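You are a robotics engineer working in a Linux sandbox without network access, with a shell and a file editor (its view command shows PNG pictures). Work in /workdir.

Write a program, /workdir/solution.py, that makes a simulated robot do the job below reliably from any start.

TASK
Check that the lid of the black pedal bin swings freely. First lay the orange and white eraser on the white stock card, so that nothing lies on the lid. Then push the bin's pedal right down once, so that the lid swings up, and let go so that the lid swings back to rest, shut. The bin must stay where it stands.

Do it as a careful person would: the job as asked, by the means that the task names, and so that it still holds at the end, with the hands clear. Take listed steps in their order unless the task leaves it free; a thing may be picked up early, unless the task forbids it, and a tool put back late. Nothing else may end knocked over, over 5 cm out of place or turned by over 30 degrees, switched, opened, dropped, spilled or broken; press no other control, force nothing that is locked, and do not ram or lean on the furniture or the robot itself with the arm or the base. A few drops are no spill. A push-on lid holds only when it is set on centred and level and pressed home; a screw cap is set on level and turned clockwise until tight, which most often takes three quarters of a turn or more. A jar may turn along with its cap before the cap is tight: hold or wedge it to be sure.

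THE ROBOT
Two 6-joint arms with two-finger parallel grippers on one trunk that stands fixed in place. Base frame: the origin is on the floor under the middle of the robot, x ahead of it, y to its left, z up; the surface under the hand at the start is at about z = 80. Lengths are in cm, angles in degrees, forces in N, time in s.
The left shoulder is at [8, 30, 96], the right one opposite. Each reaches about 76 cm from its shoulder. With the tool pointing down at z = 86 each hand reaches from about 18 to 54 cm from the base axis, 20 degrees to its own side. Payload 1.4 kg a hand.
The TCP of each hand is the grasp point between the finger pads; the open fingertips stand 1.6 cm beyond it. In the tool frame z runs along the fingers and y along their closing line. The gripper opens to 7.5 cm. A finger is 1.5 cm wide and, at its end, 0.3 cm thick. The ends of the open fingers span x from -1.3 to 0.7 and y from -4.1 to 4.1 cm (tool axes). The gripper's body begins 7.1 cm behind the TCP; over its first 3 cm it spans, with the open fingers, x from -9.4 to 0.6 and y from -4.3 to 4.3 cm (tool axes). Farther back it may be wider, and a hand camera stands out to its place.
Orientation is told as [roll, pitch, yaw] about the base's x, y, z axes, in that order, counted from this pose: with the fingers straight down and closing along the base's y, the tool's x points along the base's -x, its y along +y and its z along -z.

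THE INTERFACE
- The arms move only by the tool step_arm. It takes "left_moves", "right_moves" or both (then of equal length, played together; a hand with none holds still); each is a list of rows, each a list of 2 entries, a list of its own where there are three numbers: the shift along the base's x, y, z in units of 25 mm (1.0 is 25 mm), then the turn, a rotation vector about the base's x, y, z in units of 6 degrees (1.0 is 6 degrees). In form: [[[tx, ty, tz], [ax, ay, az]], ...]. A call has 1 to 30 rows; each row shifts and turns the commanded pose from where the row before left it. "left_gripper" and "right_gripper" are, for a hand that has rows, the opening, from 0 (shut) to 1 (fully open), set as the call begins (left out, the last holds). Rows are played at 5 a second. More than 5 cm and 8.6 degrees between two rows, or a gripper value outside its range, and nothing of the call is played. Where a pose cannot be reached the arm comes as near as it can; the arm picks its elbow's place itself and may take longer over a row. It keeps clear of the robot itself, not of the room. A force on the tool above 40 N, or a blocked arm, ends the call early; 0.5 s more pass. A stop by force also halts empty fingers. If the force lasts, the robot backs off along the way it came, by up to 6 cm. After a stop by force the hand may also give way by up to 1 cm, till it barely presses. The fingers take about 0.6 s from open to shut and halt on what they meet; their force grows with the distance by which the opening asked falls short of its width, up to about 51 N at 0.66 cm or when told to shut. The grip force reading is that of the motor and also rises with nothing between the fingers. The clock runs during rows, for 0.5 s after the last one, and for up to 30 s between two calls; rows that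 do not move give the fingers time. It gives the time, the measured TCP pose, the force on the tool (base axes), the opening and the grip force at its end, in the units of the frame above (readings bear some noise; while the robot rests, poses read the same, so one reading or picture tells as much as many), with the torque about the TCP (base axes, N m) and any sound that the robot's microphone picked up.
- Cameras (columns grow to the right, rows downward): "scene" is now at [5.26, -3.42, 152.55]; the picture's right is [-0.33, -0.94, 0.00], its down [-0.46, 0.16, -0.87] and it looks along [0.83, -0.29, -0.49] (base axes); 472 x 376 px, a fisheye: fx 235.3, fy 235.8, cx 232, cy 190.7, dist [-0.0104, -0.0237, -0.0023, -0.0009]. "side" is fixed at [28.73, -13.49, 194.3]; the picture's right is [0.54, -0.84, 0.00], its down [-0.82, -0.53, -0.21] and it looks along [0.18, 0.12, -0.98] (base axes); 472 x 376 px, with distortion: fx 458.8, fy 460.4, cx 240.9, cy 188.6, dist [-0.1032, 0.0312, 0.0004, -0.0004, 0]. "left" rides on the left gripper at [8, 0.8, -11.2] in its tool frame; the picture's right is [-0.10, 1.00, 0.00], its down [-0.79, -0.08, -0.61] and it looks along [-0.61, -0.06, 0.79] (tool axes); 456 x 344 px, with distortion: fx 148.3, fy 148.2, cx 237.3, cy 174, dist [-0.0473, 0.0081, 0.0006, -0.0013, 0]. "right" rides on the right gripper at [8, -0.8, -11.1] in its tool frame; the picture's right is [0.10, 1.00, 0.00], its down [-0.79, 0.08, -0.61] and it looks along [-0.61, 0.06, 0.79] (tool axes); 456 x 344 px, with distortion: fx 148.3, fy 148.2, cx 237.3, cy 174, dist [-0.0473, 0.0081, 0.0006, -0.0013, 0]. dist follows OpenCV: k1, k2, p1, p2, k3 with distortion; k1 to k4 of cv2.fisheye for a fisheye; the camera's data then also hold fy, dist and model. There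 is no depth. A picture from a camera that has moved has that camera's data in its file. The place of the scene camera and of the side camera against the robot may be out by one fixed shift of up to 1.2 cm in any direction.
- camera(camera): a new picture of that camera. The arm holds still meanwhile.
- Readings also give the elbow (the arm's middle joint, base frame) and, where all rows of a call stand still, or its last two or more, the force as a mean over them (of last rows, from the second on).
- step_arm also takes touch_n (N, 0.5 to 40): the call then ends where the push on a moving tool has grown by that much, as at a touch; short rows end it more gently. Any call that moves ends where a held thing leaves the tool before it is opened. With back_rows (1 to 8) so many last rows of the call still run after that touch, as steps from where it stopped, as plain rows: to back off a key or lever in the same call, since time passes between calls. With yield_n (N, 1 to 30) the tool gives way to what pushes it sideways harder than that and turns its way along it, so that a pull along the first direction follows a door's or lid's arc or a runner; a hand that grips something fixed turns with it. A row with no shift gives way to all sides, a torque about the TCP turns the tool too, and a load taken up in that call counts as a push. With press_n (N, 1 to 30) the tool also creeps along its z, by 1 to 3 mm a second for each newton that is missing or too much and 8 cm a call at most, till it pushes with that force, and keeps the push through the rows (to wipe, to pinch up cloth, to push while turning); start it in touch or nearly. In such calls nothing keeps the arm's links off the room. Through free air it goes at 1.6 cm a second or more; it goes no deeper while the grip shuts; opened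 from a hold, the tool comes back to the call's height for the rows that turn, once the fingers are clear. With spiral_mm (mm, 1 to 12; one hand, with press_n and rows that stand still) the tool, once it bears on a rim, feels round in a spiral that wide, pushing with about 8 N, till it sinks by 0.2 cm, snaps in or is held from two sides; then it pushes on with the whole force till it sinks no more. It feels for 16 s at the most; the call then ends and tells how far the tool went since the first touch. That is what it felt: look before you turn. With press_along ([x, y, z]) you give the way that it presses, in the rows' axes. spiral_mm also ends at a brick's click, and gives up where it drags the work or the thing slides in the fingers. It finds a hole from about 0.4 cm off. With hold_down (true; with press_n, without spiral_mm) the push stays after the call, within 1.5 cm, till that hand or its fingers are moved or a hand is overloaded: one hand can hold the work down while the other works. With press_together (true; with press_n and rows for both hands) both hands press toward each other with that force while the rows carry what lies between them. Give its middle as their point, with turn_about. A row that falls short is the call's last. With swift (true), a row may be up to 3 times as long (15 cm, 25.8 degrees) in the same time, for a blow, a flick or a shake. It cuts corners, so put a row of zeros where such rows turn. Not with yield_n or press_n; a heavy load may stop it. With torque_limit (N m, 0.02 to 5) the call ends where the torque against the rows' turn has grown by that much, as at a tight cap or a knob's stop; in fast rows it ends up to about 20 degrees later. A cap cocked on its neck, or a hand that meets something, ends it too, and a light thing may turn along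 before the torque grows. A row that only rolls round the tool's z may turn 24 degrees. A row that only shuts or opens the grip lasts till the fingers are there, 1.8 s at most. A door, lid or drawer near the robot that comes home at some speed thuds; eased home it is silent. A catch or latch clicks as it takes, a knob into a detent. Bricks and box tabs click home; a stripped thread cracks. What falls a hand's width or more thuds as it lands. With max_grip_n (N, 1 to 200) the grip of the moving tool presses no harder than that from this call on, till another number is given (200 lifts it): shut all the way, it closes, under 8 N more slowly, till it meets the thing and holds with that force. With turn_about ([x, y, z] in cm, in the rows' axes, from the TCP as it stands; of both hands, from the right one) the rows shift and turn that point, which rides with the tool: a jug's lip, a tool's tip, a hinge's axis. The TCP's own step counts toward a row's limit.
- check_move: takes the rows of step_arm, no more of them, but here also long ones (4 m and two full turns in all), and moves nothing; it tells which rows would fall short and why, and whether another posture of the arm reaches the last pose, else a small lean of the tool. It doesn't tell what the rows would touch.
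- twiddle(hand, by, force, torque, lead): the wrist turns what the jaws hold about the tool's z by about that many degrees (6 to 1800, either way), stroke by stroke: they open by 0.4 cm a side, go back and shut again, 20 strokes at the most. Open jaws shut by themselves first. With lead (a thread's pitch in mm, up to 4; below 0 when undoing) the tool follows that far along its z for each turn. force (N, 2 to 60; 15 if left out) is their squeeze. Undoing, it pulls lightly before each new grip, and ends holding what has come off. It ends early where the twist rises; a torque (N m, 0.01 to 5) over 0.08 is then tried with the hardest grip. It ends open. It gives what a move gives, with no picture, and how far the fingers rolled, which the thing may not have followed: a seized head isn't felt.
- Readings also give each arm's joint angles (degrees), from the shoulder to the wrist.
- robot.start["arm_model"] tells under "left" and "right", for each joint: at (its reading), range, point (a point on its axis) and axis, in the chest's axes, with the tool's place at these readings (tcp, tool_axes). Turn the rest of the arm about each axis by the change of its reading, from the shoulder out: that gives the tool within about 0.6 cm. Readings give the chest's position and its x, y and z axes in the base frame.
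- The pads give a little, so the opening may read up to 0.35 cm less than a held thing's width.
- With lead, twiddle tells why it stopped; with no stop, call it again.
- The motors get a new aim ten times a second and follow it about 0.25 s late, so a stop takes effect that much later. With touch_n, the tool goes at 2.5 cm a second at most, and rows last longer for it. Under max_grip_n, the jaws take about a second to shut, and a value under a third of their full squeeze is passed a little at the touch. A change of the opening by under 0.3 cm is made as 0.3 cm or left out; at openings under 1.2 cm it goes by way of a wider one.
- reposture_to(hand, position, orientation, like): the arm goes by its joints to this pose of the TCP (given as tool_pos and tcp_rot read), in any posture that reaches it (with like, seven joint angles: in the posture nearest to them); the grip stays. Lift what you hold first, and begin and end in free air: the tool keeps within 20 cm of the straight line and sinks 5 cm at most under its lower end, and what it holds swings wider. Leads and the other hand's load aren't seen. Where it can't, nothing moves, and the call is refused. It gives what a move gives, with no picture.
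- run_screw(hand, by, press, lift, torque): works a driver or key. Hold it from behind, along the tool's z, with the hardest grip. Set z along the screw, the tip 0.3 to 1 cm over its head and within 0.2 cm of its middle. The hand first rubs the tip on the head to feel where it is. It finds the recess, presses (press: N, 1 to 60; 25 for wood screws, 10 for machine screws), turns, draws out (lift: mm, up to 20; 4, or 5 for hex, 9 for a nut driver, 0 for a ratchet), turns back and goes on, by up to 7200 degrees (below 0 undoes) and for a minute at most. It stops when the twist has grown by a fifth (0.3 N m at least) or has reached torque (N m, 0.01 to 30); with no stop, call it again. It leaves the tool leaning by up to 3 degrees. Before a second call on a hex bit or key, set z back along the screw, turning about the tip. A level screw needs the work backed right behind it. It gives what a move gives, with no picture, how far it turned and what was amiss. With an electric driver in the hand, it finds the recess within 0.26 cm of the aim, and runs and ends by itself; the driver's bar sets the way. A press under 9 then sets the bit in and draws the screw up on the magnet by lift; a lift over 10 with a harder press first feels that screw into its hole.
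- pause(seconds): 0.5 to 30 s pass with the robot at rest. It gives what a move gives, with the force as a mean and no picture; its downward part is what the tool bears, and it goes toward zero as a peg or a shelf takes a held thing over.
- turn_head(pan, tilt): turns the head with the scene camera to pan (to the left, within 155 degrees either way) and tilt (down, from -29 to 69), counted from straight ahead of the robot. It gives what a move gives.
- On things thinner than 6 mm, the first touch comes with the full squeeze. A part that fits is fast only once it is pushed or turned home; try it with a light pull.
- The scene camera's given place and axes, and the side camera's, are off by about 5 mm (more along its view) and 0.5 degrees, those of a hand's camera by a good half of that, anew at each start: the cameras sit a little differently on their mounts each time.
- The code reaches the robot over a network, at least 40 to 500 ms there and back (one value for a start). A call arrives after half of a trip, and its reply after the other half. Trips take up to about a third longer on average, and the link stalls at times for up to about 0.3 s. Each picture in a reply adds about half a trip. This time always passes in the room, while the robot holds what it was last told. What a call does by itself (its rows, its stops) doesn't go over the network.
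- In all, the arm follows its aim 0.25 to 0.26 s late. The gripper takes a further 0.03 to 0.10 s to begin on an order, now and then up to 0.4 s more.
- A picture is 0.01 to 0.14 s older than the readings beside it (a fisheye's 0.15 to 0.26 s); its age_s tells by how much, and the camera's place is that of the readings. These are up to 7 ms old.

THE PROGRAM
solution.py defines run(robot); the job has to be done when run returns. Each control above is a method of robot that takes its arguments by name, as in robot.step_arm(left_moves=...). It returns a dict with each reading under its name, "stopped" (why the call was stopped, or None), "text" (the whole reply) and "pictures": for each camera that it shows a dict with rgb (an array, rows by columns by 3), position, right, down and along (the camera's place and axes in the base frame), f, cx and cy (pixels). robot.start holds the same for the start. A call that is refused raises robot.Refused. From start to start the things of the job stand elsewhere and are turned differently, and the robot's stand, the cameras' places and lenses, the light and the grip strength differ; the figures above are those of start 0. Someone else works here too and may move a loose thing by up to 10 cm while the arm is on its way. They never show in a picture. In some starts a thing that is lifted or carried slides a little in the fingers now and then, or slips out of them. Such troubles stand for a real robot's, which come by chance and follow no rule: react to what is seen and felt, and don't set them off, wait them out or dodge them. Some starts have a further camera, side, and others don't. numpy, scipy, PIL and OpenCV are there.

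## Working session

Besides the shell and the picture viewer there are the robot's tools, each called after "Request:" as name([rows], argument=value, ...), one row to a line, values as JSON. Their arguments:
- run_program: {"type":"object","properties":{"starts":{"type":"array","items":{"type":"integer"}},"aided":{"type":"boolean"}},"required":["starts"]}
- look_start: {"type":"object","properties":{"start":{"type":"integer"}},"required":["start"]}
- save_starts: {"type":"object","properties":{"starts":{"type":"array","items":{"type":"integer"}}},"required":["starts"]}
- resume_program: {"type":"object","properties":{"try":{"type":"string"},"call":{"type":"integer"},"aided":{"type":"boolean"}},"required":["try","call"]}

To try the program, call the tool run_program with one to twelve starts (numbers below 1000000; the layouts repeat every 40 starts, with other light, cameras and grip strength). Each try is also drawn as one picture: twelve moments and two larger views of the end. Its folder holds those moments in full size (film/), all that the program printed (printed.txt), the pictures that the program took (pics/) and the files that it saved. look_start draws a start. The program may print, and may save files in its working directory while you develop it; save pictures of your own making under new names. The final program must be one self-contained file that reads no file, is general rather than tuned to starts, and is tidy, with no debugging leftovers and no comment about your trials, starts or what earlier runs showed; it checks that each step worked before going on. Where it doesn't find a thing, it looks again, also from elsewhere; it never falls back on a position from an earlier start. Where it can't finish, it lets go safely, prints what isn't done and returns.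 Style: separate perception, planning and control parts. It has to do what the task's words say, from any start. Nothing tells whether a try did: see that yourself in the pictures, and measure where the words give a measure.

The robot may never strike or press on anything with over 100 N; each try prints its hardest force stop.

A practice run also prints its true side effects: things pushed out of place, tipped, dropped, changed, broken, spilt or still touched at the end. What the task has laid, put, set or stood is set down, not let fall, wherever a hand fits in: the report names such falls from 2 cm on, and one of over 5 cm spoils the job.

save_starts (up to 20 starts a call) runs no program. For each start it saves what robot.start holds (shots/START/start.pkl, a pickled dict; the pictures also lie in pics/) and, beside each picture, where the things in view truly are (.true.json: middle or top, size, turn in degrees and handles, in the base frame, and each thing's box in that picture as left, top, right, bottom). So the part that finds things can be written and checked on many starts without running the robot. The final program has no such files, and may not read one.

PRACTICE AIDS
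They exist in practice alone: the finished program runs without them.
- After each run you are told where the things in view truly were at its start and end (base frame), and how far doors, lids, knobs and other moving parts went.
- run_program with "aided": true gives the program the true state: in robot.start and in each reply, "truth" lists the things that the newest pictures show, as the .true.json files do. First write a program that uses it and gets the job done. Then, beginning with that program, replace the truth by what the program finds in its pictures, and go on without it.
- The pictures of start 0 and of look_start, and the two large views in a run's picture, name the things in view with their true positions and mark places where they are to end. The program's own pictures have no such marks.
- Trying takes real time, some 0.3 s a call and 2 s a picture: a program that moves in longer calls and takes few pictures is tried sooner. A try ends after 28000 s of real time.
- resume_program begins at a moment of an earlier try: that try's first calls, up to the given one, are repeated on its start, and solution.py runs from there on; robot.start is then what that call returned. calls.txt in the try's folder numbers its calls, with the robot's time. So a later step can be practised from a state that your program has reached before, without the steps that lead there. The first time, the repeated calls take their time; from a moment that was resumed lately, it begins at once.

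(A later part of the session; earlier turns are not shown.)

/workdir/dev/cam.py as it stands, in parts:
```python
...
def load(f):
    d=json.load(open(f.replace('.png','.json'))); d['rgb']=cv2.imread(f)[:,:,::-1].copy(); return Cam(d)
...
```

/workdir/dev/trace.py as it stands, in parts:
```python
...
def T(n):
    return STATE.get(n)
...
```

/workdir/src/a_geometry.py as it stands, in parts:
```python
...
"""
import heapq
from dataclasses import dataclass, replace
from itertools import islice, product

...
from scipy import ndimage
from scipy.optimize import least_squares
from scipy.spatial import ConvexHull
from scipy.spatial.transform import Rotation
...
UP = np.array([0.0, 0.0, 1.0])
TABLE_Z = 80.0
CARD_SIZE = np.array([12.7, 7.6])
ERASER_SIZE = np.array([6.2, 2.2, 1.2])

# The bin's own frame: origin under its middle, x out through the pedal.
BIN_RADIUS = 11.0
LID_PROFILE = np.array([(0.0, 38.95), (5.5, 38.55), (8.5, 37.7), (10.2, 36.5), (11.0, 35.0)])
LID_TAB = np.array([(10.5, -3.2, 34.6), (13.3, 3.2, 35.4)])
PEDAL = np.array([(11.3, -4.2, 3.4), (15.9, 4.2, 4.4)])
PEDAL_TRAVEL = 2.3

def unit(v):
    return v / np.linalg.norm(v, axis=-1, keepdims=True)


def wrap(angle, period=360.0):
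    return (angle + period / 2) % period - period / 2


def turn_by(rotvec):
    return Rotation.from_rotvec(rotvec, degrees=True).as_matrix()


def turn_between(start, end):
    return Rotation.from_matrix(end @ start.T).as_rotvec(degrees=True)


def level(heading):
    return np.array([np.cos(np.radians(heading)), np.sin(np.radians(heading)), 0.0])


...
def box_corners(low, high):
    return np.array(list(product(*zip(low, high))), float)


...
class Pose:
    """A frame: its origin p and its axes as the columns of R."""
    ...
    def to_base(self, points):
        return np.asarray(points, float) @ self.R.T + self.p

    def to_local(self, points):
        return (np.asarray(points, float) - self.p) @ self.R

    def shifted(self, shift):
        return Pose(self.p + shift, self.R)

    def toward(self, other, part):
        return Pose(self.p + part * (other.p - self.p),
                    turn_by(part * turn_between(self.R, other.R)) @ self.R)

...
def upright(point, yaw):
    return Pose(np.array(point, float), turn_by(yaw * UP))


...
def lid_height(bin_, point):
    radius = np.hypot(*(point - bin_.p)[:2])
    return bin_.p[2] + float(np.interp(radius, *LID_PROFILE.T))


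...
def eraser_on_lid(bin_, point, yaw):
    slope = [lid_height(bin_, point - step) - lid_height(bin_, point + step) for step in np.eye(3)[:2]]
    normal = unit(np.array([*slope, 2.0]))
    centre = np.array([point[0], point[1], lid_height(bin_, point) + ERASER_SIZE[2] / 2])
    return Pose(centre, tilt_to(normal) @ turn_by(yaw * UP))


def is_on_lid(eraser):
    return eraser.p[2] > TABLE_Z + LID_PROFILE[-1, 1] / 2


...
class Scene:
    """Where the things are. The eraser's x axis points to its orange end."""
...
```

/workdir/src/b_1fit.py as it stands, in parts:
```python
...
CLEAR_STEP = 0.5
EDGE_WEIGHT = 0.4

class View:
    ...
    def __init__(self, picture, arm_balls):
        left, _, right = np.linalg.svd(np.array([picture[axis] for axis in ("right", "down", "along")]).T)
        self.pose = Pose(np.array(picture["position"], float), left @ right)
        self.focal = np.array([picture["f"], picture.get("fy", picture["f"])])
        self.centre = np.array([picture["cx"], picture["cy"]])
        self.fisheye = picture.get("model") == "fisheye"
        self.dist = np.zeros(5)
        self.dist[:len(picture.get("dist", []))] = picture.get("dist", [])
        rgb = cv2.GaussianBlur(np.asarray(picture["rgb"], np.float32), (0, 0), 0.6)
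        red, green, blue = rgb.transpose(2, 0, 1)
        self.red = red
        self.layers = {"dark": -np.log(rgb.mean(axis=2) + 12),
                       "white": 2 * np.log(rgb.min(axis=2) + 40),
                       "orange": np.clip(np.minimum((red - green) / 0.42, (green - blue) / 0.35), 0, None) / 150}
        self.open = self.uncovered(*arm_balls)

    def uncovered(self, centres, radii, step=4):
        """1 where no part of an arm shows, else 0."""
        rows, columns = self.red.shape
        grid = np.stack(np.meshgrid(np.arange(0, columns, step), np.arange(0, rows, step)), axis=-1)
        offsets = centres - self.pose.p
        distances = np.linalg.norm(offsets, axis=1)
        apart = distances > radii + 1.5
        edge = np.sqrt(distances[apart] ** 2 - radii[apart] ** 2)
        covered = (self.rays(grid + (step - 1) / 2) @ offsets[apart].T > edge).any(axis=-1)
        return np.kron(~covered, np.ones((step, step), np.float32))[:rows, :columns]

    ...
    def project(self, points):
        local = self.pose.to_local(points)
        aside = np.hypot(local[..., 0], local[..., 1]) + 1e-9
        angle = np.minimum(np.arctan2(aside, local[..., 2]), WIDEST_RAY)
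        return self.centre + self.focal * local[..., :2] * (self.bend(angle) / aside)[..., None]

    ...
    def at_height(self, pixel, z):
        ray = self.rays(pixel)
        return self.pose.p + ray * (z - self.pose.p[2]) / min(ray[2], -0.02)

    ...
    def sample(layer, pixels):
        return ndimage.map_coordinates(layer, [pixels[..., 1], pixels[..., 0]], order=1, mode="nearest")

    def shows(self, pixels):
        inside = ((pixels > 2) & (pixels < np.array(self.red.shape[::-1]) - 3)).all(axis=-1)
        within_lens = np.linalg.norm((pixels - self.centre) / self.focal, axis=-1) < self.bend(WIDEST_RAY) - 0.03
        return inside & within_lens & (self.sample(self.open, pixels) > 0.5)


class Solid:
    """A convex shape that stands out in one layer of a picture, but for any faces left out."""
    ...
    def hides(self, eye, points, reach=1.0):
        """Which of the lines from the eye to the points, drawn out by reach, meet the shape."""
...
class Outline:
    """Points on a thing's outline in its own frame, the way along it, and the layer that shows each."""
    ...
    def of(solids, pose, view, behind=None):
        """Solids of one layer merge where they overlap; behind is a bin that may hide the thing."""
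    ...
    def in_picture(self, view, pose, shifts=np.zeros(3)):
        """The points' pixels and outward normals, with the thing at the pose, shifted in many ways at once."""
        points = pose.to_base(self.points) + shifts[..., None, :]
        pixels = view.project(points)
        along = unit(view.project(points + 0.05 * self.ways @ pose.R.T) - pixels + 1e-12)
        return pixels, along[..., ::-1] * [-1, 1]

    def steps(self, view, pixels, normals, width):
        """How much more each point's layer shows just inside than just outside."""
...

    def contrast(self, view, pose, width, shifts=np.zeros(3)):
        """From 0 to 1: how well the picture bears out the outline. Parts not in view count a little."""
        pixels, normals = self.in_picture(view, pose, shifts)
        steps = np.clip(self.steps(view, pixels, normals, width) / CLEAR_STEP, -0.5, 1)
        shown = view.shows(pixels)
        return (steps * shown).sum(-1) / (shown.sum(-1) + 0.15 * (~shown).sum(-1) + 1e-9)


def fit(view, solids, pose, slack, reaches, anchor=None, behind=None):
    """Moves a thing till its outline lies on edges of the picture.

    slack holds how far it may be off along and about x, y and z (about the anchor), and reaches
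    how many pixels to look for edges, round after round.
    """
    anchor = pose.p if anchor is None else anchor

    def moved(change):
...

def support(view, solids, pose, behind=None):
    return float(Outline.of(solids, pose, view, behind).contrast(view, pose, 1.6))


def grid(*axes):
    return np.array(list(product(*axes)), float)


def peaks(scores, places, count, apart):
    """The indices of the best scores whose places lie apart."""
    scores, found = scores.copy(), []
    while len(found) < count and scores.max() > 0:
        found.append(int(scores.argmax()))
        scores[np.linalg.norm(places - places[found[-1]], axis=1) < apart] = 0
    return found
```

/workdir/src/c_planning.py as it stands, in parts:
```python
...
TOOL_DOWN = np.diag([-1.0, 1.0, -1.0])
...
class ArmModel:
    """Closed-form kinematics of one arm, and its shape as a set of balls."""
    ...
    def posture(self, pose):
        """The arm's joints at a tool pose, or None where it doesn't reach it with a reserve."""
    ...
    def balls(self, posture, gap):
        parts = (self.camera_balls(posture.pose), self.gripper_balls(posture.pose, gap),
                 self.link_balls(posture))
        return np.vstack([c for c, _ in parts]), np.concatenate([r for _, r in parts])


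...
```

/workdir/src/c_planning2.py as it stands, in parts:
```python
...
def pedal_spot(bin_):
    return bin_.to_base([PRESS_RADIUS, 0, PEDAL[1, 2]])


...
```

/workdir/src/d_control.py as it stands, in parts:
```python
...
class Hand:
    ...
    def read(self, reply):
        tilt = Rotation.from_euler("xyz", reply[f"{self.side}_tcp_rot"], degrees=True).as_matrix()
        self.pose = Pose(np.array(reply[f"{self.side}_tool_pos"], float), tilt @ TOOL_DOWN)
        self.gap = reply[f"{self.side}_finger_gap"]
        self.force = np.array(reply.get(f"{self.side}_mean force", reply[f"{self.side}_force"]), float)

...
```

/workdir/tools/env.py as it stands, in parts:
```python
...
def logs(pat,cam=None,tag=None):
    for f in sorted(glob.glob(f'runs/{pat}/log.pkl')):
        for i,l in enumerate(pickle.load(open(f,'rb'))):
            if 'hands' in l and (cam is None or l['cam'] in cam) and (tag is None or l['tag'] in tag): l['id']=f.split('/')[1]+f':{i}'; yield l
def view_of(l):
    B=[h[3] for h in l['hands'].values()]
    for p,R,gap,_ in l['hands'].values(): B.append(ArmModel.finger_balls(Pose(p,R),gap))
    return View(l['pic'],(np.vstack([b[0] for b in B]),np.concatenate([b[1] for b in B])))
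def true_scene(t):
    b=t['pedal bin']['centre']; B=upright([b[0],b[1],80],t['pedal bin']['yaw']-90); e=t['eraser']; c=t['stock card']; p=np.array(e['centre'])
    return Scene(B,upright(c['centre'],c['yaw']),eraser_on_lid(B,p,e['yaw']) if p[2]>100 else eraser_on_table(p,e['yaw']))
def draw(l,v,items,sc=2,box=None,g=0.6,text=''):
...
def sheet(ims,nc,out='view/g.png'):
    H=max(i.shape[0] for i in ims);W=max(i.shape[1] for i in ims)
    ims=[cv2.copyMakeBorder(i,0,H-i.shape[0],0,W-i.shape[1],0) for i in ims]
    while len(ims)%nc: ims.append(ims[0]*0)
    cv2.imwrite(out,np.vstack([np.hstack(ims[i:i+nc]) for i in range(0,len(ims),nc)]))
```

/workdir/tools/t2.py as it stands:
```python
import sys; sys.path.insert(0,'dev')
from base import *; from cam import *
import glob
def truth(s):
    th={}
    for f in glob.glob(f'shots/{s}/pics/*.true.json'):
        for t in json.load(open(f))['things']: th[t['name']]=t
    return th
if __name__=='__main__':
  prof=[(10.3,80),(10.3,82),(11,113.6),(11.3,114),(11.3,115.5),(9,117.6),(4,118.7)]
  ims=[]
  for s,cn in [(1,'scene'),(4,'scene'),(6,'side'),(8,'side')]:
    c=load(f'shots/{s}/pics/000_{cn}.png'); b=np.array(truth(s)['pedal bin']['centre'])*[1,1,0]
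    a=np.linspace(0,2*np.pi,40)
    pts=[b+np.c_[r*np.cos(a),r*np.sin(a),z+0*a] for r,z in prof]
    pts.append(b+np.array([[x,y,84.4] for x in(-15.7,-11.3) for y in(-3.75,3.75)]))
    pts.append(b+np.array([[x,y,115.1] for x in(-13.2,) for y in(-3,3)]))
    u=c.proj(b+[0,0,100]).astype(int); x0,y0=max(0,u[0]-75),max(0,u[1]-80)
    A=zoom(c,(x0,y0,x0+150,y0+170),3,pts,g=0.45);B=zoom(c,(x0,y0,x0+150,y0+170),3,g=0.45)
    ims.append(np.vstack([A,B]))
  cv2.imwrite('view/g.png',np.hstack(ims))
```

```bash
cd /workdir; cat > src/b_2things.py <<'EOF'


def turned(profile):
    return np.array([radius * level(angle) + z * UP for radius, z in profile for angle in range(0, 360, 9)])


def eraser_part(start, end):
    half = ERASER_SIZE / 2
    return box_corners([start, -half[1], -half[2]], [end, half[1], half[2]])


LID = [Solid(turned(LID_PROFILE), "dark", 90), Solid(box_corners(*LID_TAB), "dark", 16)]
BODY = [Solid(turned(BODY_PROFILE), "dark", 160), Solid(box_corners(*PEDAL), "dark", 40)] + [
    Solid(turned(ring), "dark", 60) for ring in BIN_RINGS]
BIN = LID + BODY
CARD = [Solid(box_corners([*-CARD_SIZE / 2, -0.05], [*CARD_SIZE / 2, 0.05]), "white", 56)]
SLEEVE_START = ERASER_SIZE[0] / 2 - SLEEVE_LENGTH
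ERASER = [Solid(eraser_part(SLEEVE_START, ERASER_SIZE[0] / 2), "orange", 32, lambda n: np.abs(n[:, 0]) > 0.5),
          Solid(eraser_part(-ERASER_SIZE[0] / 2, SLEEVE_START), "white", 20, lambda n: n[:, 0] > 0.5)]


def refine_bin(view, bin_, anchor, spread):
    """The bin as a hand's camera sees it, up to about spread off; None if it isn't borne out."""
    shifts = grid(*[np.linspace(-spread, spread, 9)] * 3)
    width = 1.5 + 0.25 * spread * view.focal[0] / np.linalg.norm(anchor - view.pose.p)
    scores = Outline.of(BIN, bin_, view).contrast(view, bin_, width, shifts)
    scores *= 1 - 0.1 * (np.linalg.norm(shifts, axis=1) / spread) ** 2
    slack = np.array([0.4 * spread] * 3 + [0.8 * spread] * 3)
    fits = [fit(view, BIN, bin_.shifted(shifts[i]), slack, (12, 8, 5, 3, 2), anchor)
            for i in peaks(scores, shifts, 3, 0.5 * spread)]
    return best_of(view, BIN, fits, 0.35)


def best_of(view, solids, poses, needed):
    score, pose = max(((support(view, solids, pose), pose) for pose in poses), key=lambda s: s[0], default=(0, None))
    return pose if score > needed else None
EOF
python3 - <<'EOF'
s=open('/workdir/src/a_geometry.py').read()
s=s.replace("LID_TAB =","BODY_PROFILE = [(10.3, 1.0), (10.7, 33.0)]\nBIN_RINGS = [[(10.9, 0.0), (10.9, 1.2)], [(11.0, 32.8), (11.0, 34.4)]]\nLID_TAB =").replace("\n# The bin's own","SLEEVE_LENGTH = 3.95\n\n# The bin's own")
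open('/workdir/src/a_geometry.py','w').write(s)
EOF
cat > tools/q1.py <<'EOF'
exec(open('tools/env.py').read())
ims=[]
for l in logs('008*',('left','right'),('look_at_eraser','look_at_pedal')):
    S=true_scene(l['truth']); 
    if l['tag']=='look_at_eraser' and not is_on_lid(S.eraser): continue
    if l['id'].split(':')[1] in '7 8 10 11 13 14 16 17'.split() and '4:' in l['id']: continue
    v=view_of(l); t0=time.time(); a=S.eraser.p if l['tag']=='look_at_eraser' else pedal_spot(S.bin)
    B=refine_bin(v,S.bin,a,3.5)
    if B: print(l['id'],l['cam'],B.to_base(S.bin.to_local(a))-a,turn_between(S.bin.R,B.R),round(support(v,BIN,B),2),round(time.time()-t0,2))
    else: print(l['id'],None)
    ims.append(draw(l,v,[(BIN,B,(0,0,255))],1.3,(0,0,456,250)))
sheet(ims[:12],3)
EOF
python3 tools/q1.py
```

```text
008_start0:1 left [-1.33  0.71 -0.58] [-0.44 -1.5   0.07] 0.43 0.11
008_start0:2 left [-2.19 -0.49 -0.62] [ 1.18 -5.19 -1.07] 0.5 0.12
008_start0:9 right [-0.2   0.61  1.46] [ 1.74 -0.96  2.31] 0.69 0.1
008_start0:10 right [-0.24  0.64  0.93] [ 1.02 -0.67  2.84] 0.65 0.1
008_start4:1 left [ 0.81 -0.96  2.11] [-0.55 -2.64  0.2 ] 0.43 0.12
008_start4:2 None
008_start4:4 left [ 0.52 -1.17  1.9 ] [ 1.6  -2.19 -0.24] 0.35 0.11
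008_start4:5 None
008_start4:19 right [ 1.01  0.56 -0.75] [-0.19  3.19 -0.26] 0.57 0.11
008_start4:20 None
008_start4:26 left [-0.01 -1.48  0.88] [-2.59 -4.   -2.24] 0.75 0.11
008_start4:27 left [-0.19 -0.96  1.27] [-2.2  -3.77 -2.43] 0.65 0.11
```

View /workdir/view/g.png

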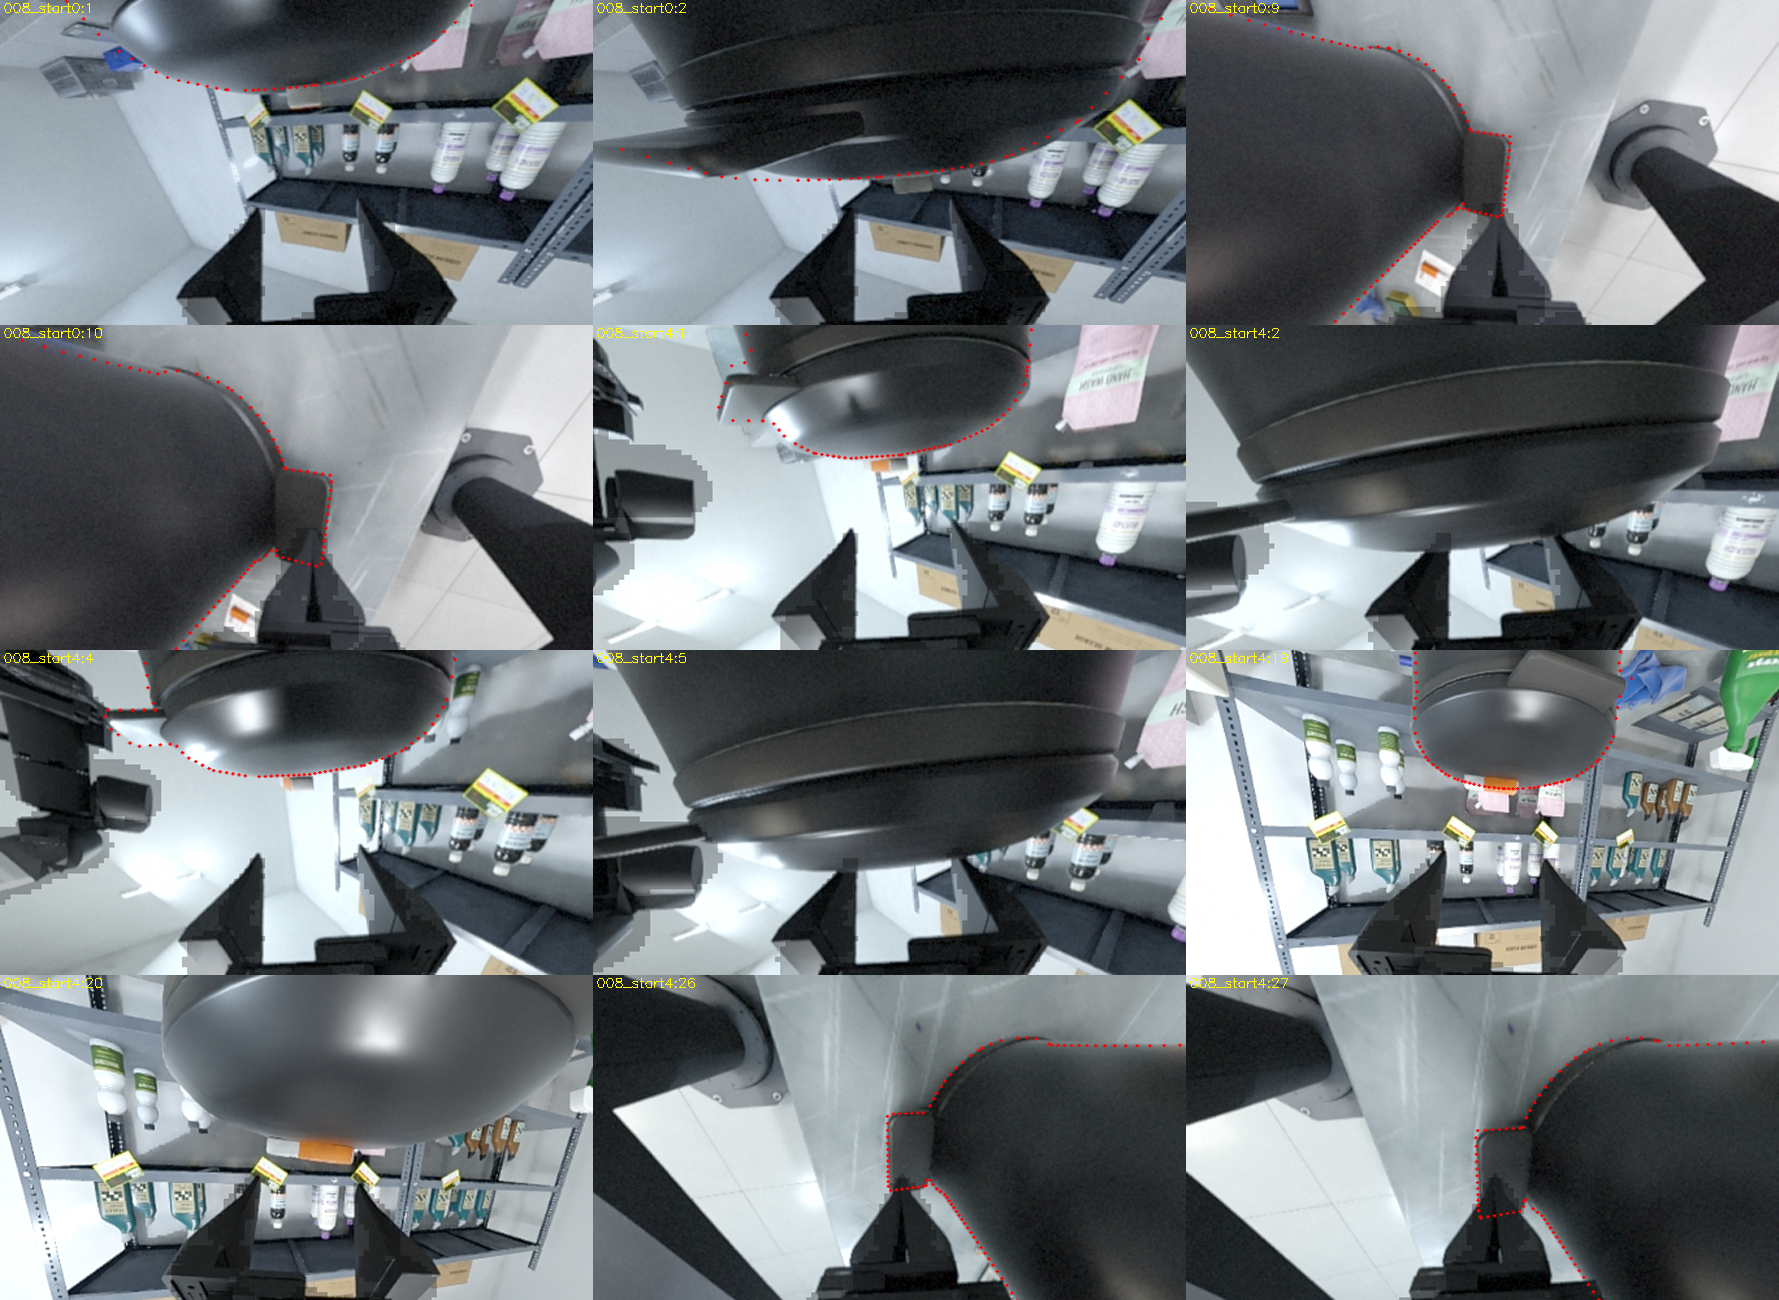

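```bash
cd /workdir; cat > tools/calib.py <<'EOF'
exec(open('tools/env.py').read())
RS=[5.0,7.0,8.5,9.6,10.4]
names='z5 z7 z8.5 z9.6 z10.4 redge zedge rb0 rb1 rfoot zfoot rband zband0 zband1 tabx taby tabz0 tabz1 pedx pedy pedz0'.split()
p0=np.array([38.6,38.1,37.5,36.8,36.0,10.85,35.1,10.3,10.7,10.9,1.2,11.0,32.8,34.4,13.3,3.2,34.7,35.3,15.9,4.2,3.4])
if len(sys.argv)>2: p0=np.load('/tmp/p.npy')
sig=np.array([.05,.4,.4,.4,.4,.2,.4,.3,.3,.05,.4,.03,.4,.1,.4,.4,.3,.3,.2,.3,.4])
def model(p):
    lid=[(0,38.95),*zip(RS,p[:5]),(p[5],p[6]),(p[5],34.7)]
    return [Solid(turned(lid),'dark',120),Solid(box_corners([10.5,-p[15],p[16]],[p[14],p[15],p[17]]),'dark',24),Solid(turned([(p[7],1),(p[8],33)]),'dark',200),
      Solid(box_corners([11.3,-p[19],p[20]],[p[18],p[19],4.4]),'dark',40),Solid(turned([(p[9],0),(p[9],p[10])]),'dark',80),Solid(turned([(p[11],p[12]),(p[11],p[13])]),'dark',120)]
D=[];last={}
M=model(p0)
for l in logs(sys.argv[1],None,('look_at_eraser','look_at_pedal')):
    S=true_scene(l['truth'])
    if l['tag']=='look_at_eraser' and not is_on_lid(S.eraser) or l['cam']=='scene': continue
    v=view_of(l); a=S.eraser.p if l['tag']=='look_at_eraser' else pedal_spot(S.bin); BIN=M
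    key=(l['id'].split(':')[0],l['cam'],l['tag']); start=last.pop(key,None)
    best_of=lambda v,s,ps,n:max(ps,key=lambda p:support(v,s,p))
    B=refine_bin(v,start or S.bin,a,1.2 if start else 3.5)
    if start is None: last[key]=B
    D.append([l,v,a,B,S.bin])
from scipy.spatial import cKDTree
p=p0.copy()
for it in range(5):
    M=model(p); Ms=[model(p+0.05*e) for e in np.eye(len(p))]
    H=np.diag(1/sig**2); g=(p0-p)/sig**2; R=[]
    for d in D:
        l,v,a,B,B0=d; B=d[3]=fit(v,M,B,np.array([1.5]*3+[3]*3),(5,3,2),a)
        o=Outline.of(M,B,v); px,n=o.in_picture(v,B); off=np.arange(-3,3.1,.1); st=o.steps(v,px+off[:,None,None]*n,n,.9); m=off[st.argmax(0)]
        w=(st.max(0)>0.2)*v.shows(px)/(1+(m/1.2)**2)**2
        def disp(M2,B2):
            for s in M2: s.samples*=4
            o2=Outline.of(M2,B2,v); q,n2=o2.in_picture(v,B2)
            for s in M2: s.samples//=4
            dist,j=cKDTree(np.c_[q,n2*3]).query(np.c_[px,n*3]); return np.where(dist<3,((q[j]-px)*n2[j]).sum(1),0)
        base=disp(M,B); Js=np.array([(disp(M2,B)-base)/.05 for M2 in Ms]).T
        def mv(x): T=turn_by(x[3:]); return Pose(a+T@(B.p-a)+x[:3],T@B.R)
        Jp=np.array([((o.in_picture(v,mv(.01*e))[0]-px)*n).sum(1)/.01 for e in np.eye(6)]).T
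        w=w*.3; A=(Jp.T*w)@Jp+np.diag([1/1.5**2]*3+[1/9]*3); C=(Js.T*w)@Jp; Ai=np.linalg.inv(A)
        H+=(Js.T*w)@Js-C@Ai@C.T; g+=(Js.T*w)@m-C@Ai@((Jp.T*w)@m); R.append(support(v,M,B))
    p=p+np.linalg.solve(H,g); print(it,np.mean(R).round(3),len(D))
for n,a,s in zip(names,p,np.sqrt(np.diag(np.linalg.inv(H)))): print(f'{n}={a:.2f}±{s:.2f}',end=' ')
np.save('/tmp/p.npy',p); M=model(p); print()
print(np.round(R,2))
sel=np.argsort(R)[:6]
sheet([draw(D[i][0],D[i][1],[(M,D[i][3],(0,0,255))],1.3,(0,0,456,230)) for i in sel],3)
EOF
time python3 tools/calib.py '008*'
```

```text
0 0.44 20
1 0.451 20
2 0.448 20
3 0.443 20
4 0.453 20
z5=38.60±0.04 z7=37.99±0.07 z8.5=37.54±0.03 z9.6=36.92±0.04 z10.4=36.06±0.06 redge=10.95±0.06 zedge=35.19±0.14 rb0=10.43±0.09 rb1=10.78±0.05 rfoot=10.90±0.05 zfoot=1.27±0.38 rband=11.00±0.03 zband0=32.93±0.12 zband1=34.36±0.03 tabx=13.14±0.08 taby=3.37±0.24 tabz0=34.76±0.08 tabz1=35.35±0.07 pedx=15.87±0.11 pedy=4.35±0.12 pedz0=3.35±0.35 
[0.5  0.56 0.65 0.62 0.44 0.21 0.37 0.27 0.46 0.43 0.38 0.45 0.43 0.35 0.38 0.24 0.61 0.32 0.73 0.66]
real	0m30.553s
user	0m56.309s
sys	0m0.263s
```

View /workdir/view/g.png

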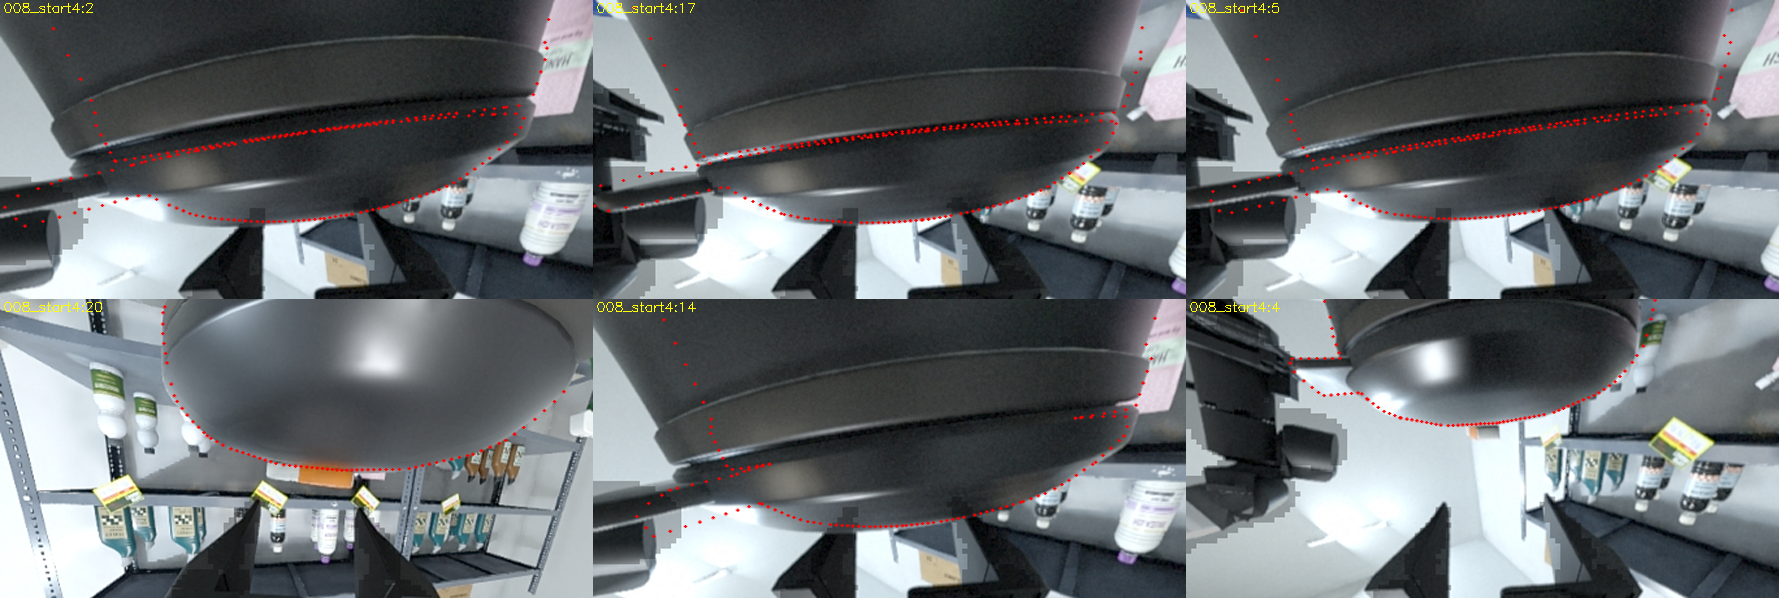

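```bash
cd /workdir; python3 - <<'EOF'
import re
s=open('src/a_geometry.py').read()
a=s.index('LID_PROFILE ='); b=s.index('PEDAL_TRAVEL')
s=s[:a]+'''LID_PROFILE = np.array([(0.0, 38.95), (5.0, 38.6), (8.5, 37.55), (9.6, 36.9), (10.4, 36.1), (11.0, 35.1)])
RIM_BOTTOM = 32.9
BODY_PROFILE = [(10.4, 1.0), (10.8, 33.0)]
FOOT_PROFILE = [(10.9, 0.0), (10.9, 1.3)]
HINGE = np.array([-11.0, 0.0, 34.9])
LID_TAB = np.array([(10.5, -3.3, 34.75), (13.15, 3.3, 35.35)])
PEDAL = np.array([(11.3, -4.3, 3.4), (15.9, 4.3, 4.4)])
'''+s[b:]
s=s.replace('''    def toward(self''','''    def carried(self, old, new):
        """This frame, riding along with another that goes from old to new."""
        return Pose(new.to_base(old.to_local(self.p)), new.R @ old.R.T @ self.R)

    def toward(self''')
s+='''
    def with_bin(self, bin_):
        """The same scene with the bin, and an eraser on its lid, put elsewhere."""
        return Scene(bin_, self.card, self.eraser.carried(self.bin, bin_) if is_on_lid(self.eraser) else self.eraser)


class Setback(Exception):
    """A step didn't work out."""
'''
open('src/a_geometry.py','w').write(s)
s=open('src/b_1fit.py').read()
a=s.index('def fit('); b=s.index('def support(')
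s=s[:a]+'''def fit(view, solids, pose, slack, anchor=None, behind=None):
    """Moves a thing till its outline lies on edges of the picture, which are sought ever closer by.

    slack holds how far it may be off along and about x, y and z, turning about the anchor.
    """
    anchor, slack = pose.p if anchor is None else anchor, np.array(slack, float)

    def moved(change):
        turn = turn_by(change[3:] * slack[3:])
        return Pose(anchor + turn @ (pose.p - anchor) + change[:3] * slack[:3], turn @ pose.R)

    change = np.zeros(6)
    for share in (1.0, 0.7, 0.45, 0.3, 0.15, 0.08):
        outline = Outline.of(solids, moved(change), view, behind)
        if not len(outline.points):
            break
        pixels, normals = outline.in_picture(view, moved(change))
        slopes = np.array([((outline.in_picture(view, moved(change + 0.01 * axis))[0] - pixels) * normals).sum(1)
                           for axis in np.eye(6)]).T / 0.01
        reach = np.clip(share * np.linalg.norm(slopes, axis=1), 2.0, 36.0)
        misses, trust = outline.nearest_edges(view, pixels, normals, reach)
        step = np.zeros(6)
        for tolerance in (1.0, 0.6, 0.4, 0.4):
            weights = EDGE_WEIGHT * trust / (1 + ((misses - slopes @ step) / (tolerance * reach)) ** 2) ** 2
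            weighted = slopes.T * weights / (1 + (0.2 * reach) ** 2)
            step = np.linalg.solve(weighted @ slopes + np.eye(6), weighted @ misses - change)
        change += step
    return moved(change)


'''+s[b:]
s=s.replace('''    def contrast(self''','''    def nearest_edges(self, view, pixels, normals, reach):
        """How far out along each normal the picture's edge lies, and how far that is to be trusted."""
        shares = np.linspace(-1, 1, 61)[:, None]
        offsets, each = shares * reach, np.arange(len(pixels))
        probes = pixels + offsets[..., None] * normals
        steps = self.steps(view, probes, normals, 1.0) * view.shows(probes)
        best = (np.sqrt(np.clip(steps, 0, None)) * (1 - 0.3 * shares ** 2)).argmax(axis=0)
        crest = np.clip(steps - 0.6 * steps[best, each], 0, None) * (np.abs(offsets - offsets[best, each]) < 2)
        trust = np.clip(steps[best, each] / (0.4 * CLEAR_STEP) - 0.25, 0, 1) * view.shows(pixels)
        return (crest * offsets).sum(0) / (crest.sum(0) + 1e-9), trust

    def contrast(self''')
s=s.replace('"white": 2 * np.log','"white": 3 * np.log').replace('"dark": -np.log','"dark": -1.5 * np.log').replace("EDGE_WEIGHT = 0.4","EDGE_WEIGHT = 0.5")
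s=s.replace('''    def uncovered(''','''    def raised(self, height):
        view = copy(self)
        view.pose = self.pose.shifted(height * UP)
        return view

    def scale_at(self, point):
        """Pixels to the cm."""
        return self.focal[0] / np.linalg.norm(point - self.pose.p)

    def uncovered(''')
open('src/b_1fit.py','w').write(s)
s=open('src/a_geometry.py').read()
s=s.replace("import heapq\n","import heapq\nfrom copy import copy\n").replace("from scipy.optimize import least_squares\n","")
open('src/a_geometry.py','w').write(s)
EOF
cat > src/b_2things.py <<'EOF'


def turned(profile):
    return np.array([radius * level(angle) + z * UP for radius, z in profile for angle in range(0, 360, 9)])


def eraser_part(start, end):
    half = ERASER_SIZE / 2
    return box_corners([start, -half[1], -half[2]], [end, half[1], half[2]])


TAB = Solid(box_corners(*LID_TAB), "dark", 12)
LID = [Solid(turned(LID_PROFILE), "dark", 80), TAB]
PEDAL_PLATE = Solid(box_corners(*PEDAL), "dark", 30)
BIN = [Solid(turned([*LID_PROFILE, (BIN_RADIUS, RIM_BOTTOM)]), "dark", 140), TAB, PEDAL_PLATE,
       Solid(turned(BODY_PROFILE), "dark", 160), Solid(turned(FOOT_PROFILE), "dark", 60)]
CARD = [Solid(box_corners([*-CARD_SIZE / 2, -0.05], [*CARD_SIZE / 2, 0.05]), "white", 48)]
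SLEEVE_START = ERASER_SIZE[0] / 2 - SLEEVE_LENGTH
SLEEVE_MIDDLE = np.array([SLEEVE_START + SLEEVE_LENGTH / 2, 0.0, 0.2])
ERASER = [Solid(eraser_part(SLEEVE_START, ERASER_SIZE[0] / 2), "orange", 32, lambda n: np.abs(n[:, 0]) > 0.5),
          Solid(eraser_part(-ERASER_SIZE[0] / 2, SLEEVE_START), "white", 20, lambda n: n[:, 0] > 0.5)]
WORK_AREA = np.array([(24.0, -48.0), (78.0, 48.0)])


def in_work_area(points):
    return ((points[..., :2] > WORK_AREA[0]) & (points[..., :2] < WORK_AREA[1])).all(axis=-1)


def best_of(view, solids, poses, needed):
    score, pose = max(((support(view, solids, pose), pose) for pose in poses), key=lambda s: s[0], default=(0, None))
    return pose if score > needed else None


def find_bin(view):
    """The bin anywhere on the table, in a picture from above; its height takes up the camera's error."""
    shifts, places, scores = grid(np.arange(-6, 6, 1.5), np.arange(-6, 6, 1.5), [0]), [], []
    for middle in grid(np.arange(44, 70, 12), np.arange(-36, 37, 12), [TABLE_Z]):
        bin_ = upright(middle, 180)
        scores.append(Outline.of(BIN, bin_, view).contrast(view, bin_, 4.0, shifts))
        places.append(middle + shifts)
    places, fits = np.vstack(places), []
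    for index in peaks(np.concatenate(scores), places, 3, 4.0):
        bin_ = fit(view, BIN, upright(places[index], 180), (2, 2, 1.2, 0.01, 0.01, 0.01))
        turns = [upright(bin_.p, yaw) for yaw in sorted(range(120, 241, 10), key=lambda yaw: abs(yaw - 180))]
        bin_ = max(turns, key=lambda pose: support(view, BIN, pose) - 0.0004 * abs(wrap(pose.yaw - 180)))
        fits.append(fit(view, BIN, bin_, (1, 1, 1, 0.01, 0.01, 2)))
    return best_of(view, BIN, fits, 0.4)


def refine_bin(view, bin_, anchor, spread):
    """The bin as a hand's camera sees it, up to about spread off at the anchor; None if it isn't borne out."""
    shifts = grid(*[np.linspace(-spread, spread, 9)] * 3)
    scores = Outline.of(BIN, bin_, view).contrast(view, bin_, 1.5 + 0.2 * spread * view.scale_at(anchor), shifts)
    scores *= 1 - 0.1 * (np.linalg.norm(shifts, axis=1) / spread) ** 2
    slack = [0.35 * spread] * 3 + [0.8 * spread] * 3
    fits = [fit(view, BIN, bin_.shifted(shifts[index]), slack, anchor + shifts[index])
            for index in peaks(scores, shifts, 4, 0.45 * spread)]
    return best_of(view, BIN, fits, 0.3)


def find_card(view, bin_, around, spread, slack):
    """The card on the table, within spread of a point; slack is how far off the table's height and slope may be."""
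    steps = np.arange(-spread, spread + 0.1, 1.3)
    places = grid(steps, steps, [0]) + [*around[:2], TABLE_Z]
    places = places[in_work_area(places) & view.shows(view.project(places))
                    & ~BIN[3].hides(bin_.to_local(view.pose.p), bin_.to_local(places))]
    if not len(places):
        return None
    turns = [upright(around * [1, 1, 0] + TABLE_Z * UP, yaw) for yaw in range(0, 180, 12)]
    width = 1.0 + 0.6 * view.scale_at(around)
    scores = np.array([Outline.of(CARD, card, view).contrast(view, card, width, places - card.p) for card in turns])
    fits = [fit(view, CARD, Pose(places[index], turns[scores[:, index].argmax()].R), (1.5, 1.5, *slack, slack[1], 8))
            for index in peaks(scores.max(axis=0), places, 5, 2.5)]
    return best_of(view, CARD, fits, 0.4)


def orange_spots(view):
    """The middle and the area of each orange patch."""
    orange = view.layers["orange"]
    labels, count = ndimage.label((orange > 0.2) & (orange * 150 > 0.6 * (view.red + 15)) & (view.open > 0))
    for label, area in enumerate(np.bincount(labels.ravel())[1:], 1):
        if area >= 6:
            yield np.array(ndimage.center_of_mass(orange, labels, label))[::-1], area


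def find_eraser(view, bin_, slack, expected=None):
    """The eraser on the lid or on the table. Where the picture leaves its ends in doubt, expected decides."""
    def on_lid(point, yaw):
        return eraser_on_lid(bin_, point, yaw)

    def merit(eraser):
        likeness = np.cos(np.radians(eraser.yaw - expected.yaw)) if expected else 0
        return support(view, ERASER, eraser, bin_) + 0.05 * likeness

    fits = []
    for pixel, area in orange_spots(view):
        point, seat = view.at_height(pixel, lid_height(bin_, bin_.p) + 0.5), on_lid
        for _ in range(3):
            point = view.at_height(pixel, lid_height(bin_, point) + 0.8)
        if np.linalg.norm((point - bin_.p)[:2]) > BIN_RADIUS or view.pose.p[2] < point[2] + 5:
            point, seat = view.at_height(pixel, TABLE_Z + 0.8), eraser_on_table
        if not in_work_area(point) or not 1.5 < area / view.scale_at(point) ** 2 < 40:
            continue
        turns = [seat(point - SLEEVE_MIDDLE[0] * level(yaw), yaw) for yaw in range(0, 360, 15)]
        scores = np.array([merit(eraser) for eraser in turns])
        for index in peaks(scores, np.array([eraser.R[:, 0] for eraser in turns]), 3, 0.7):
            eraser = fit(view, ERASER, turns[index], (0.8, 0.8, *slack, slack[1], 10), behind=bin_)
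            fits.append(on_lid(eraser.p, eraser.yaw) if seat is on_lid else eraser)
    fits = [eraser for eraser in fits if sleeve_showing(view, eraser, bin_)[0] > 0.6]
    eraser = max(fits, key=merit, default=None)
    return eraser if eraser and merit(eraser) > 0.35 else None


def sleeve_showing(view, eraser, bin_, blur=0):
    """How orange the picture is where the sleeve should show, and over how many pixels that is."""
    eye = eraser.to_local(view.pose.p)
    top = grid(np.linspace(-1.4, 1.4, 5), (-0.6, 0, 0.6), [0.4])
    side = grid(np.linspace(-1.4, 1.4, 5), [np.sign(eye[1]) * 1.1], (-0.35, 0.05))
    points = np.vstack([top, side]) + SLEEVE_MIDDLE
    sight = unit(eye - SLEEVE_MIDDLE)
    areas = SLEEVE_LENGTH * np.repeat([2.2 * max(sight[2], 0) / len(top), 1.2 * abs(sight[1]) / len(side)],
                                      [len(top), len(side)]) * view.scale_at(eraser.p) ** 2
    points = eraser.to_base(points)
    pixels = view.project(points)
    areas = areas * view.shows(pixels) * ~BIN[0].hides(bin_.to_local(view.pose.p), bin_.to_local(points))
    purity = ndimage.maximum_filter(view.layers["orange"] * 150 / (view.red + 15), 2 * blur + 1)
    return float(view.sample(purity, pixels) @ areas / (areas.sum() + 1e-9)), float(areas.sum())


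def lid_angle(view, bin_):
    """How far the lid stands open."""
    hinge, eye = bin_.to_base(HINGE), bin_.to_local(view.pose.p)

    def merit(angle):
        lid = bin_.carried(Pose(hinge, np.eye(3)), Pose(hinge, turn_by(-angle * bin_.R[:, 1])))
        outline = Outline.of(LID, lid, view)
        free = ~BIN[3].hides(eye, bin_.to_local(lid.to_base(outline.points)), reach=1e3)
        outline = Outline(outline.points[free], outline.ways[free], outline.layers[free])
        return outline.contrast(view, lid, 2.0) * free.sum() / (free.sum() + 8)

    return max(range(0, 95, 3), key=merit)


def clutter(view, point):
    """From 0 up: how much the picture shows other than bare table round a point."""
    pixels = view.project(grid(np.arange(-5, 5.1), np.arange(-5, 5.1), [0]) + [*point[:2], TABLE_Z])
    shades = view.sample(view.layers["dark"], pixels)
    return float(np.abs(shades - np.median(shades)).mean() / 0.2 + 1 - view.shows(pixels).mean())
EOF
cat > tools/q2.py <<'EOF'
exec(open('tools/env.py').read())
from t2 import truth
from multiprocessing import Pool
def one(a):
    s,cam=a; st=pickle.load(open(f'shots/{s}/start.pkl','rb')); H={}
    for k in('left','right'):
        A=ArmModel(st,k); P=Pose(np.array(st[k+'_tool_pos']),Rotation.from_euler('xyz',st[k+'_tcp_rot'],degrees=True).as_matrix()@TOOL_DOWN); H[k]=(P.p,P.R,7.5,A.balls(A.posture(P),7.5))
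    l=dict(pic=st['pictures'][cam],hands=H,id=f'{s}{cam}'); v=view_of(l); S=true_scene(truth(s)); t0=time.time()
    B=find_bin(v)
    if B is None: return f'{s} {cam} no bin',None
    dz=80-B.p[2]; sb=support(v,BIN,B); v=v.raised(dz); B=B.shifted(dz*UP); t1=time.time()
    C=find_card(v,B,np.array([51,0,80.]),48,(.05,.05)); t2=time.time(); E=find_eraser(v,B,(.05,.05)); d=B.p-S.bin.p
    o=f'{s:2} {cam[:2]} B{d[:2].round(1)} dz{dz:4.1f} y{wrap(B.yaw-180):3.0f} s{sb:.2f} lid{lid_angle(v,B):2}'
    o+=f' C{(C.p-S.card.p-d)[:2].round(1)} y{wrap(C.yaw-S.card.yaw,180):3.0f} s{support(v,CARD,C):.2f}' if C else ' no card'
    o+=f' E{(E.p-S.eraser.p-d)[:2].round(1)} y{wrap(E.yaw-S.eraser.yaw):4.0f} s{support(v,ERASER,E,B):.2f} o{sleeve_showing(v,E,B)[0]:.2f}' if E else ' no eraser'
    return o,(t1-t0,t2-t1,time.time()-t2)
with Pool(2) as p: R=p.map(one,[(s,sys.argv[1]) for s in range(30)])
for o,t in R: print(o)
print(np.mean([t for o,t in R if t],0))
EOF
export OMP_NUM_THREADS=1 OPENBLAS_NUM_THREADS=1; python3 tools/q2.py scene
```

```text
 0 sc B[ 0.3 -0.1] dz 1.2 y  0 s0.99 lid 0 C[-0.5  0.1] y  1 s1.00 E[0.1 0.1] y-179 s0.91 o0.87
 1 sc B[ 1.1 -0.2] dz 2.2 y  0 s0.90 lid 3 C[-0.7  0.3] y  0 s1.00 E[0.1 0. ] y-178 s1.00 o0.95
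 2 sc B[ 2.  -0.6] dz 1.7 y -0 s0.95 lid 0 C[-0.5  0.1] y  0 s1.00 E[ 0.2 -0.5] y-179 s0.85 o0.81
 3 sc B[2.4 0.2] dz 0.6 y  0 s0.94 lid 0 C[-0.7  0. ] y  0 s1.00 E[0.3 0.1] y 180 s0.88 o0.84
 4 sc B[ 0.3 -1.3] dz 0.3 y  0 s0.90 lid 0 C[-0.5  0.3] y  0 s1.00 E[0.3 0.1] y-180 s0.98 o0.97
 5 sc B[1.4 0.6] dz 1.2 y -0 s0.94 lid 0 C[-0.4  0.4] y  0 s1.00 E[0.1 0. ] y-180 s0.96 o0.88
 6 sc B[1.5 0.8] dz 1.5 y  0 s0.98 lid 0 C[-0.8  0.1] y  1 s1.00 E[ 0.1 -0.2] y-179 s0.91 o0.93
 7 sc B[1.5 0.9] dz 1.1 y -1 s0.77 lid 3 C[-0.5  0.5] y -0 s1.00 E[-0.  -0.2] y 177 s0.99 o0.89
 8 sc B[2.3 0.1] dz 3.6 y -1 s0.89 lid 0 C[-0.6  0.8] y  1 s1.00 E[ 0.9 -0.4] y 180 s0.91 o0.83
 9 sc B[ 1.2 -0.3] dz 1.2 y -0 s0.91 lid 0 C[0.1 0.4] y  1 s1.00 E[ 0.2 -0.2] y 179 s0.87 o0.83
10 sc B[ 0.9 -0.5] dz 1.6 y -0 s0.94 lid 3 C[-0.4  0.2] y  1 s1.00 E[-0.1  0.1] y 180 s0.85 o0.90
11 sc B[1.2 0.3] dz 2.2 y  0 s0.84 lid 0 C[-0.8  0.5] y  0 s1.00 E[0. 0.] y-179 s0.99 o0.90
12 sc B[ 2.4 -0.8] dz 2.0 y  0 s0.90 lid 3 C[-0.6  0.2] y -1 s1.00 E[0.4 0. ] y 180 s0.90 o0.71
13 sc B[-0. -0.] dz 1.6 y  0 s0.84 lid 0 C[-0.7  0.3] y -0 s1.00 E[ 0.5 -0.2] y 173 s0.98 o0.78
14 sc B[0.5 0.1] dz 1.5 y  1 s0.91 lid 0 C[-0.8  0.1] y  0 s1.00 E[ 0.5 -0.2] y-177 s0.81 o0.68
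15 sc B[0.9 0.1] dz 2.2 y  0 s0.90 lid 0 C[-0.1  0.2] y  1 s0.95 E[ 0.2 -0.2] y-178 s0.96 o0.92
16 sc B[ 1.3 -0.1] dz 2.3 y -0 s0.91 lid 6 C[-0.5  0.4] y -0 s1.00 E[-0.  -0.1] y 177 s0.98 o0.90
17 sc B[ 1.1 -0.3] dz 1.6 y  0 s0.88 lid 0 C[-0.4  0.1] y -1 s1.00 E[ 0.7 -0.2] y-178 s0.91 o0.86
18 sc B[1.4 0.5] dz 1.1 y  0 s0.90 lid 3 C[-0.7  0.4] y  1 s1.00 E[ 0.2 -0.2] y-172 s0.90 o0.76
19 sc B[1.5 0.2] dz 2.2 y  0 s0.90 lid 0 C[-0.6  0.5] y -1 s1.00 E[ 0.7 -0. ] y-180 s0.84 o0.84
20 sc B[ 0.9 -0.6] dz 1.0 y -0 s0.96 lid 0 C[-0.2  0.3] y  0 s1.00 E[ 0.1 -0. ] y-179 s0.99 o1.00
21 sc B[ 0.4 -0.3] dz 0.9 y  0 s0.97 lid 0 C[-0.4 -0. ] y  1 s1.00 E[0.4 0.1] y 179 s0.91 o0.89
22 sc B[ 1.4 -0. ] dz 1.3 y  0 s0.87 lid 0 C[-0.6  0.4] y  1 s1.00 E[ 0.3 -0.1] y-174 s0.86 o0.79
23 sc B[ 0.2 -0.3] dz 1.4 y -0 s0.98 lid 0 C[-0.3  0.5] y -1 s0.95 E[-0.1 -0. ] y 180 s0.85 o0.88
24 sc B[0.3 1.2] dz 0.3 y  0 s0.98 lid 0 C[-0.5  0.4] y  2 s1.00 E[ 0.4 -0.3] y-179 s0.99 o0.96
25 sc B[ 0.6 -0.2] dz 1.2 y  0 s0.92 lid 0 C[-0.4  0.2] y -0 s1.00 E[-0.  0.] y 180 s0.88 o0.90
26 sc B[0.  0.5] dz 1.4 y -0 s0.93 lid 3 C[-0.4  0.4] y  0 s1.00 E[ 0.  -0.3] y-178 s0.82 o0.80
27 sc B[ 1.1 -0.1] dz 2.3 y -0 s0.94 lid 0 C[-0.3  0.5] y -1 s1.00 E[ 0.7 -0.3] y 177 s0.97 o0.95
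28 sc B[1.2 0.2] dz 1.2 y -0 s0.92 lid 0 C[-0.4  0.3] y -1 s1.00 E[ 0.5 -0.1] y-177 s0.88 o0.85
29 sc B[ 0.5 -0.2] dz 0.8 y -0 s0.92 lid 0 C[-0.3  0.1] y  1 s1.00 E[ 0.2 -0.2] y 174 s0.97 o0.94
[0.38 0.51 0.12]
```

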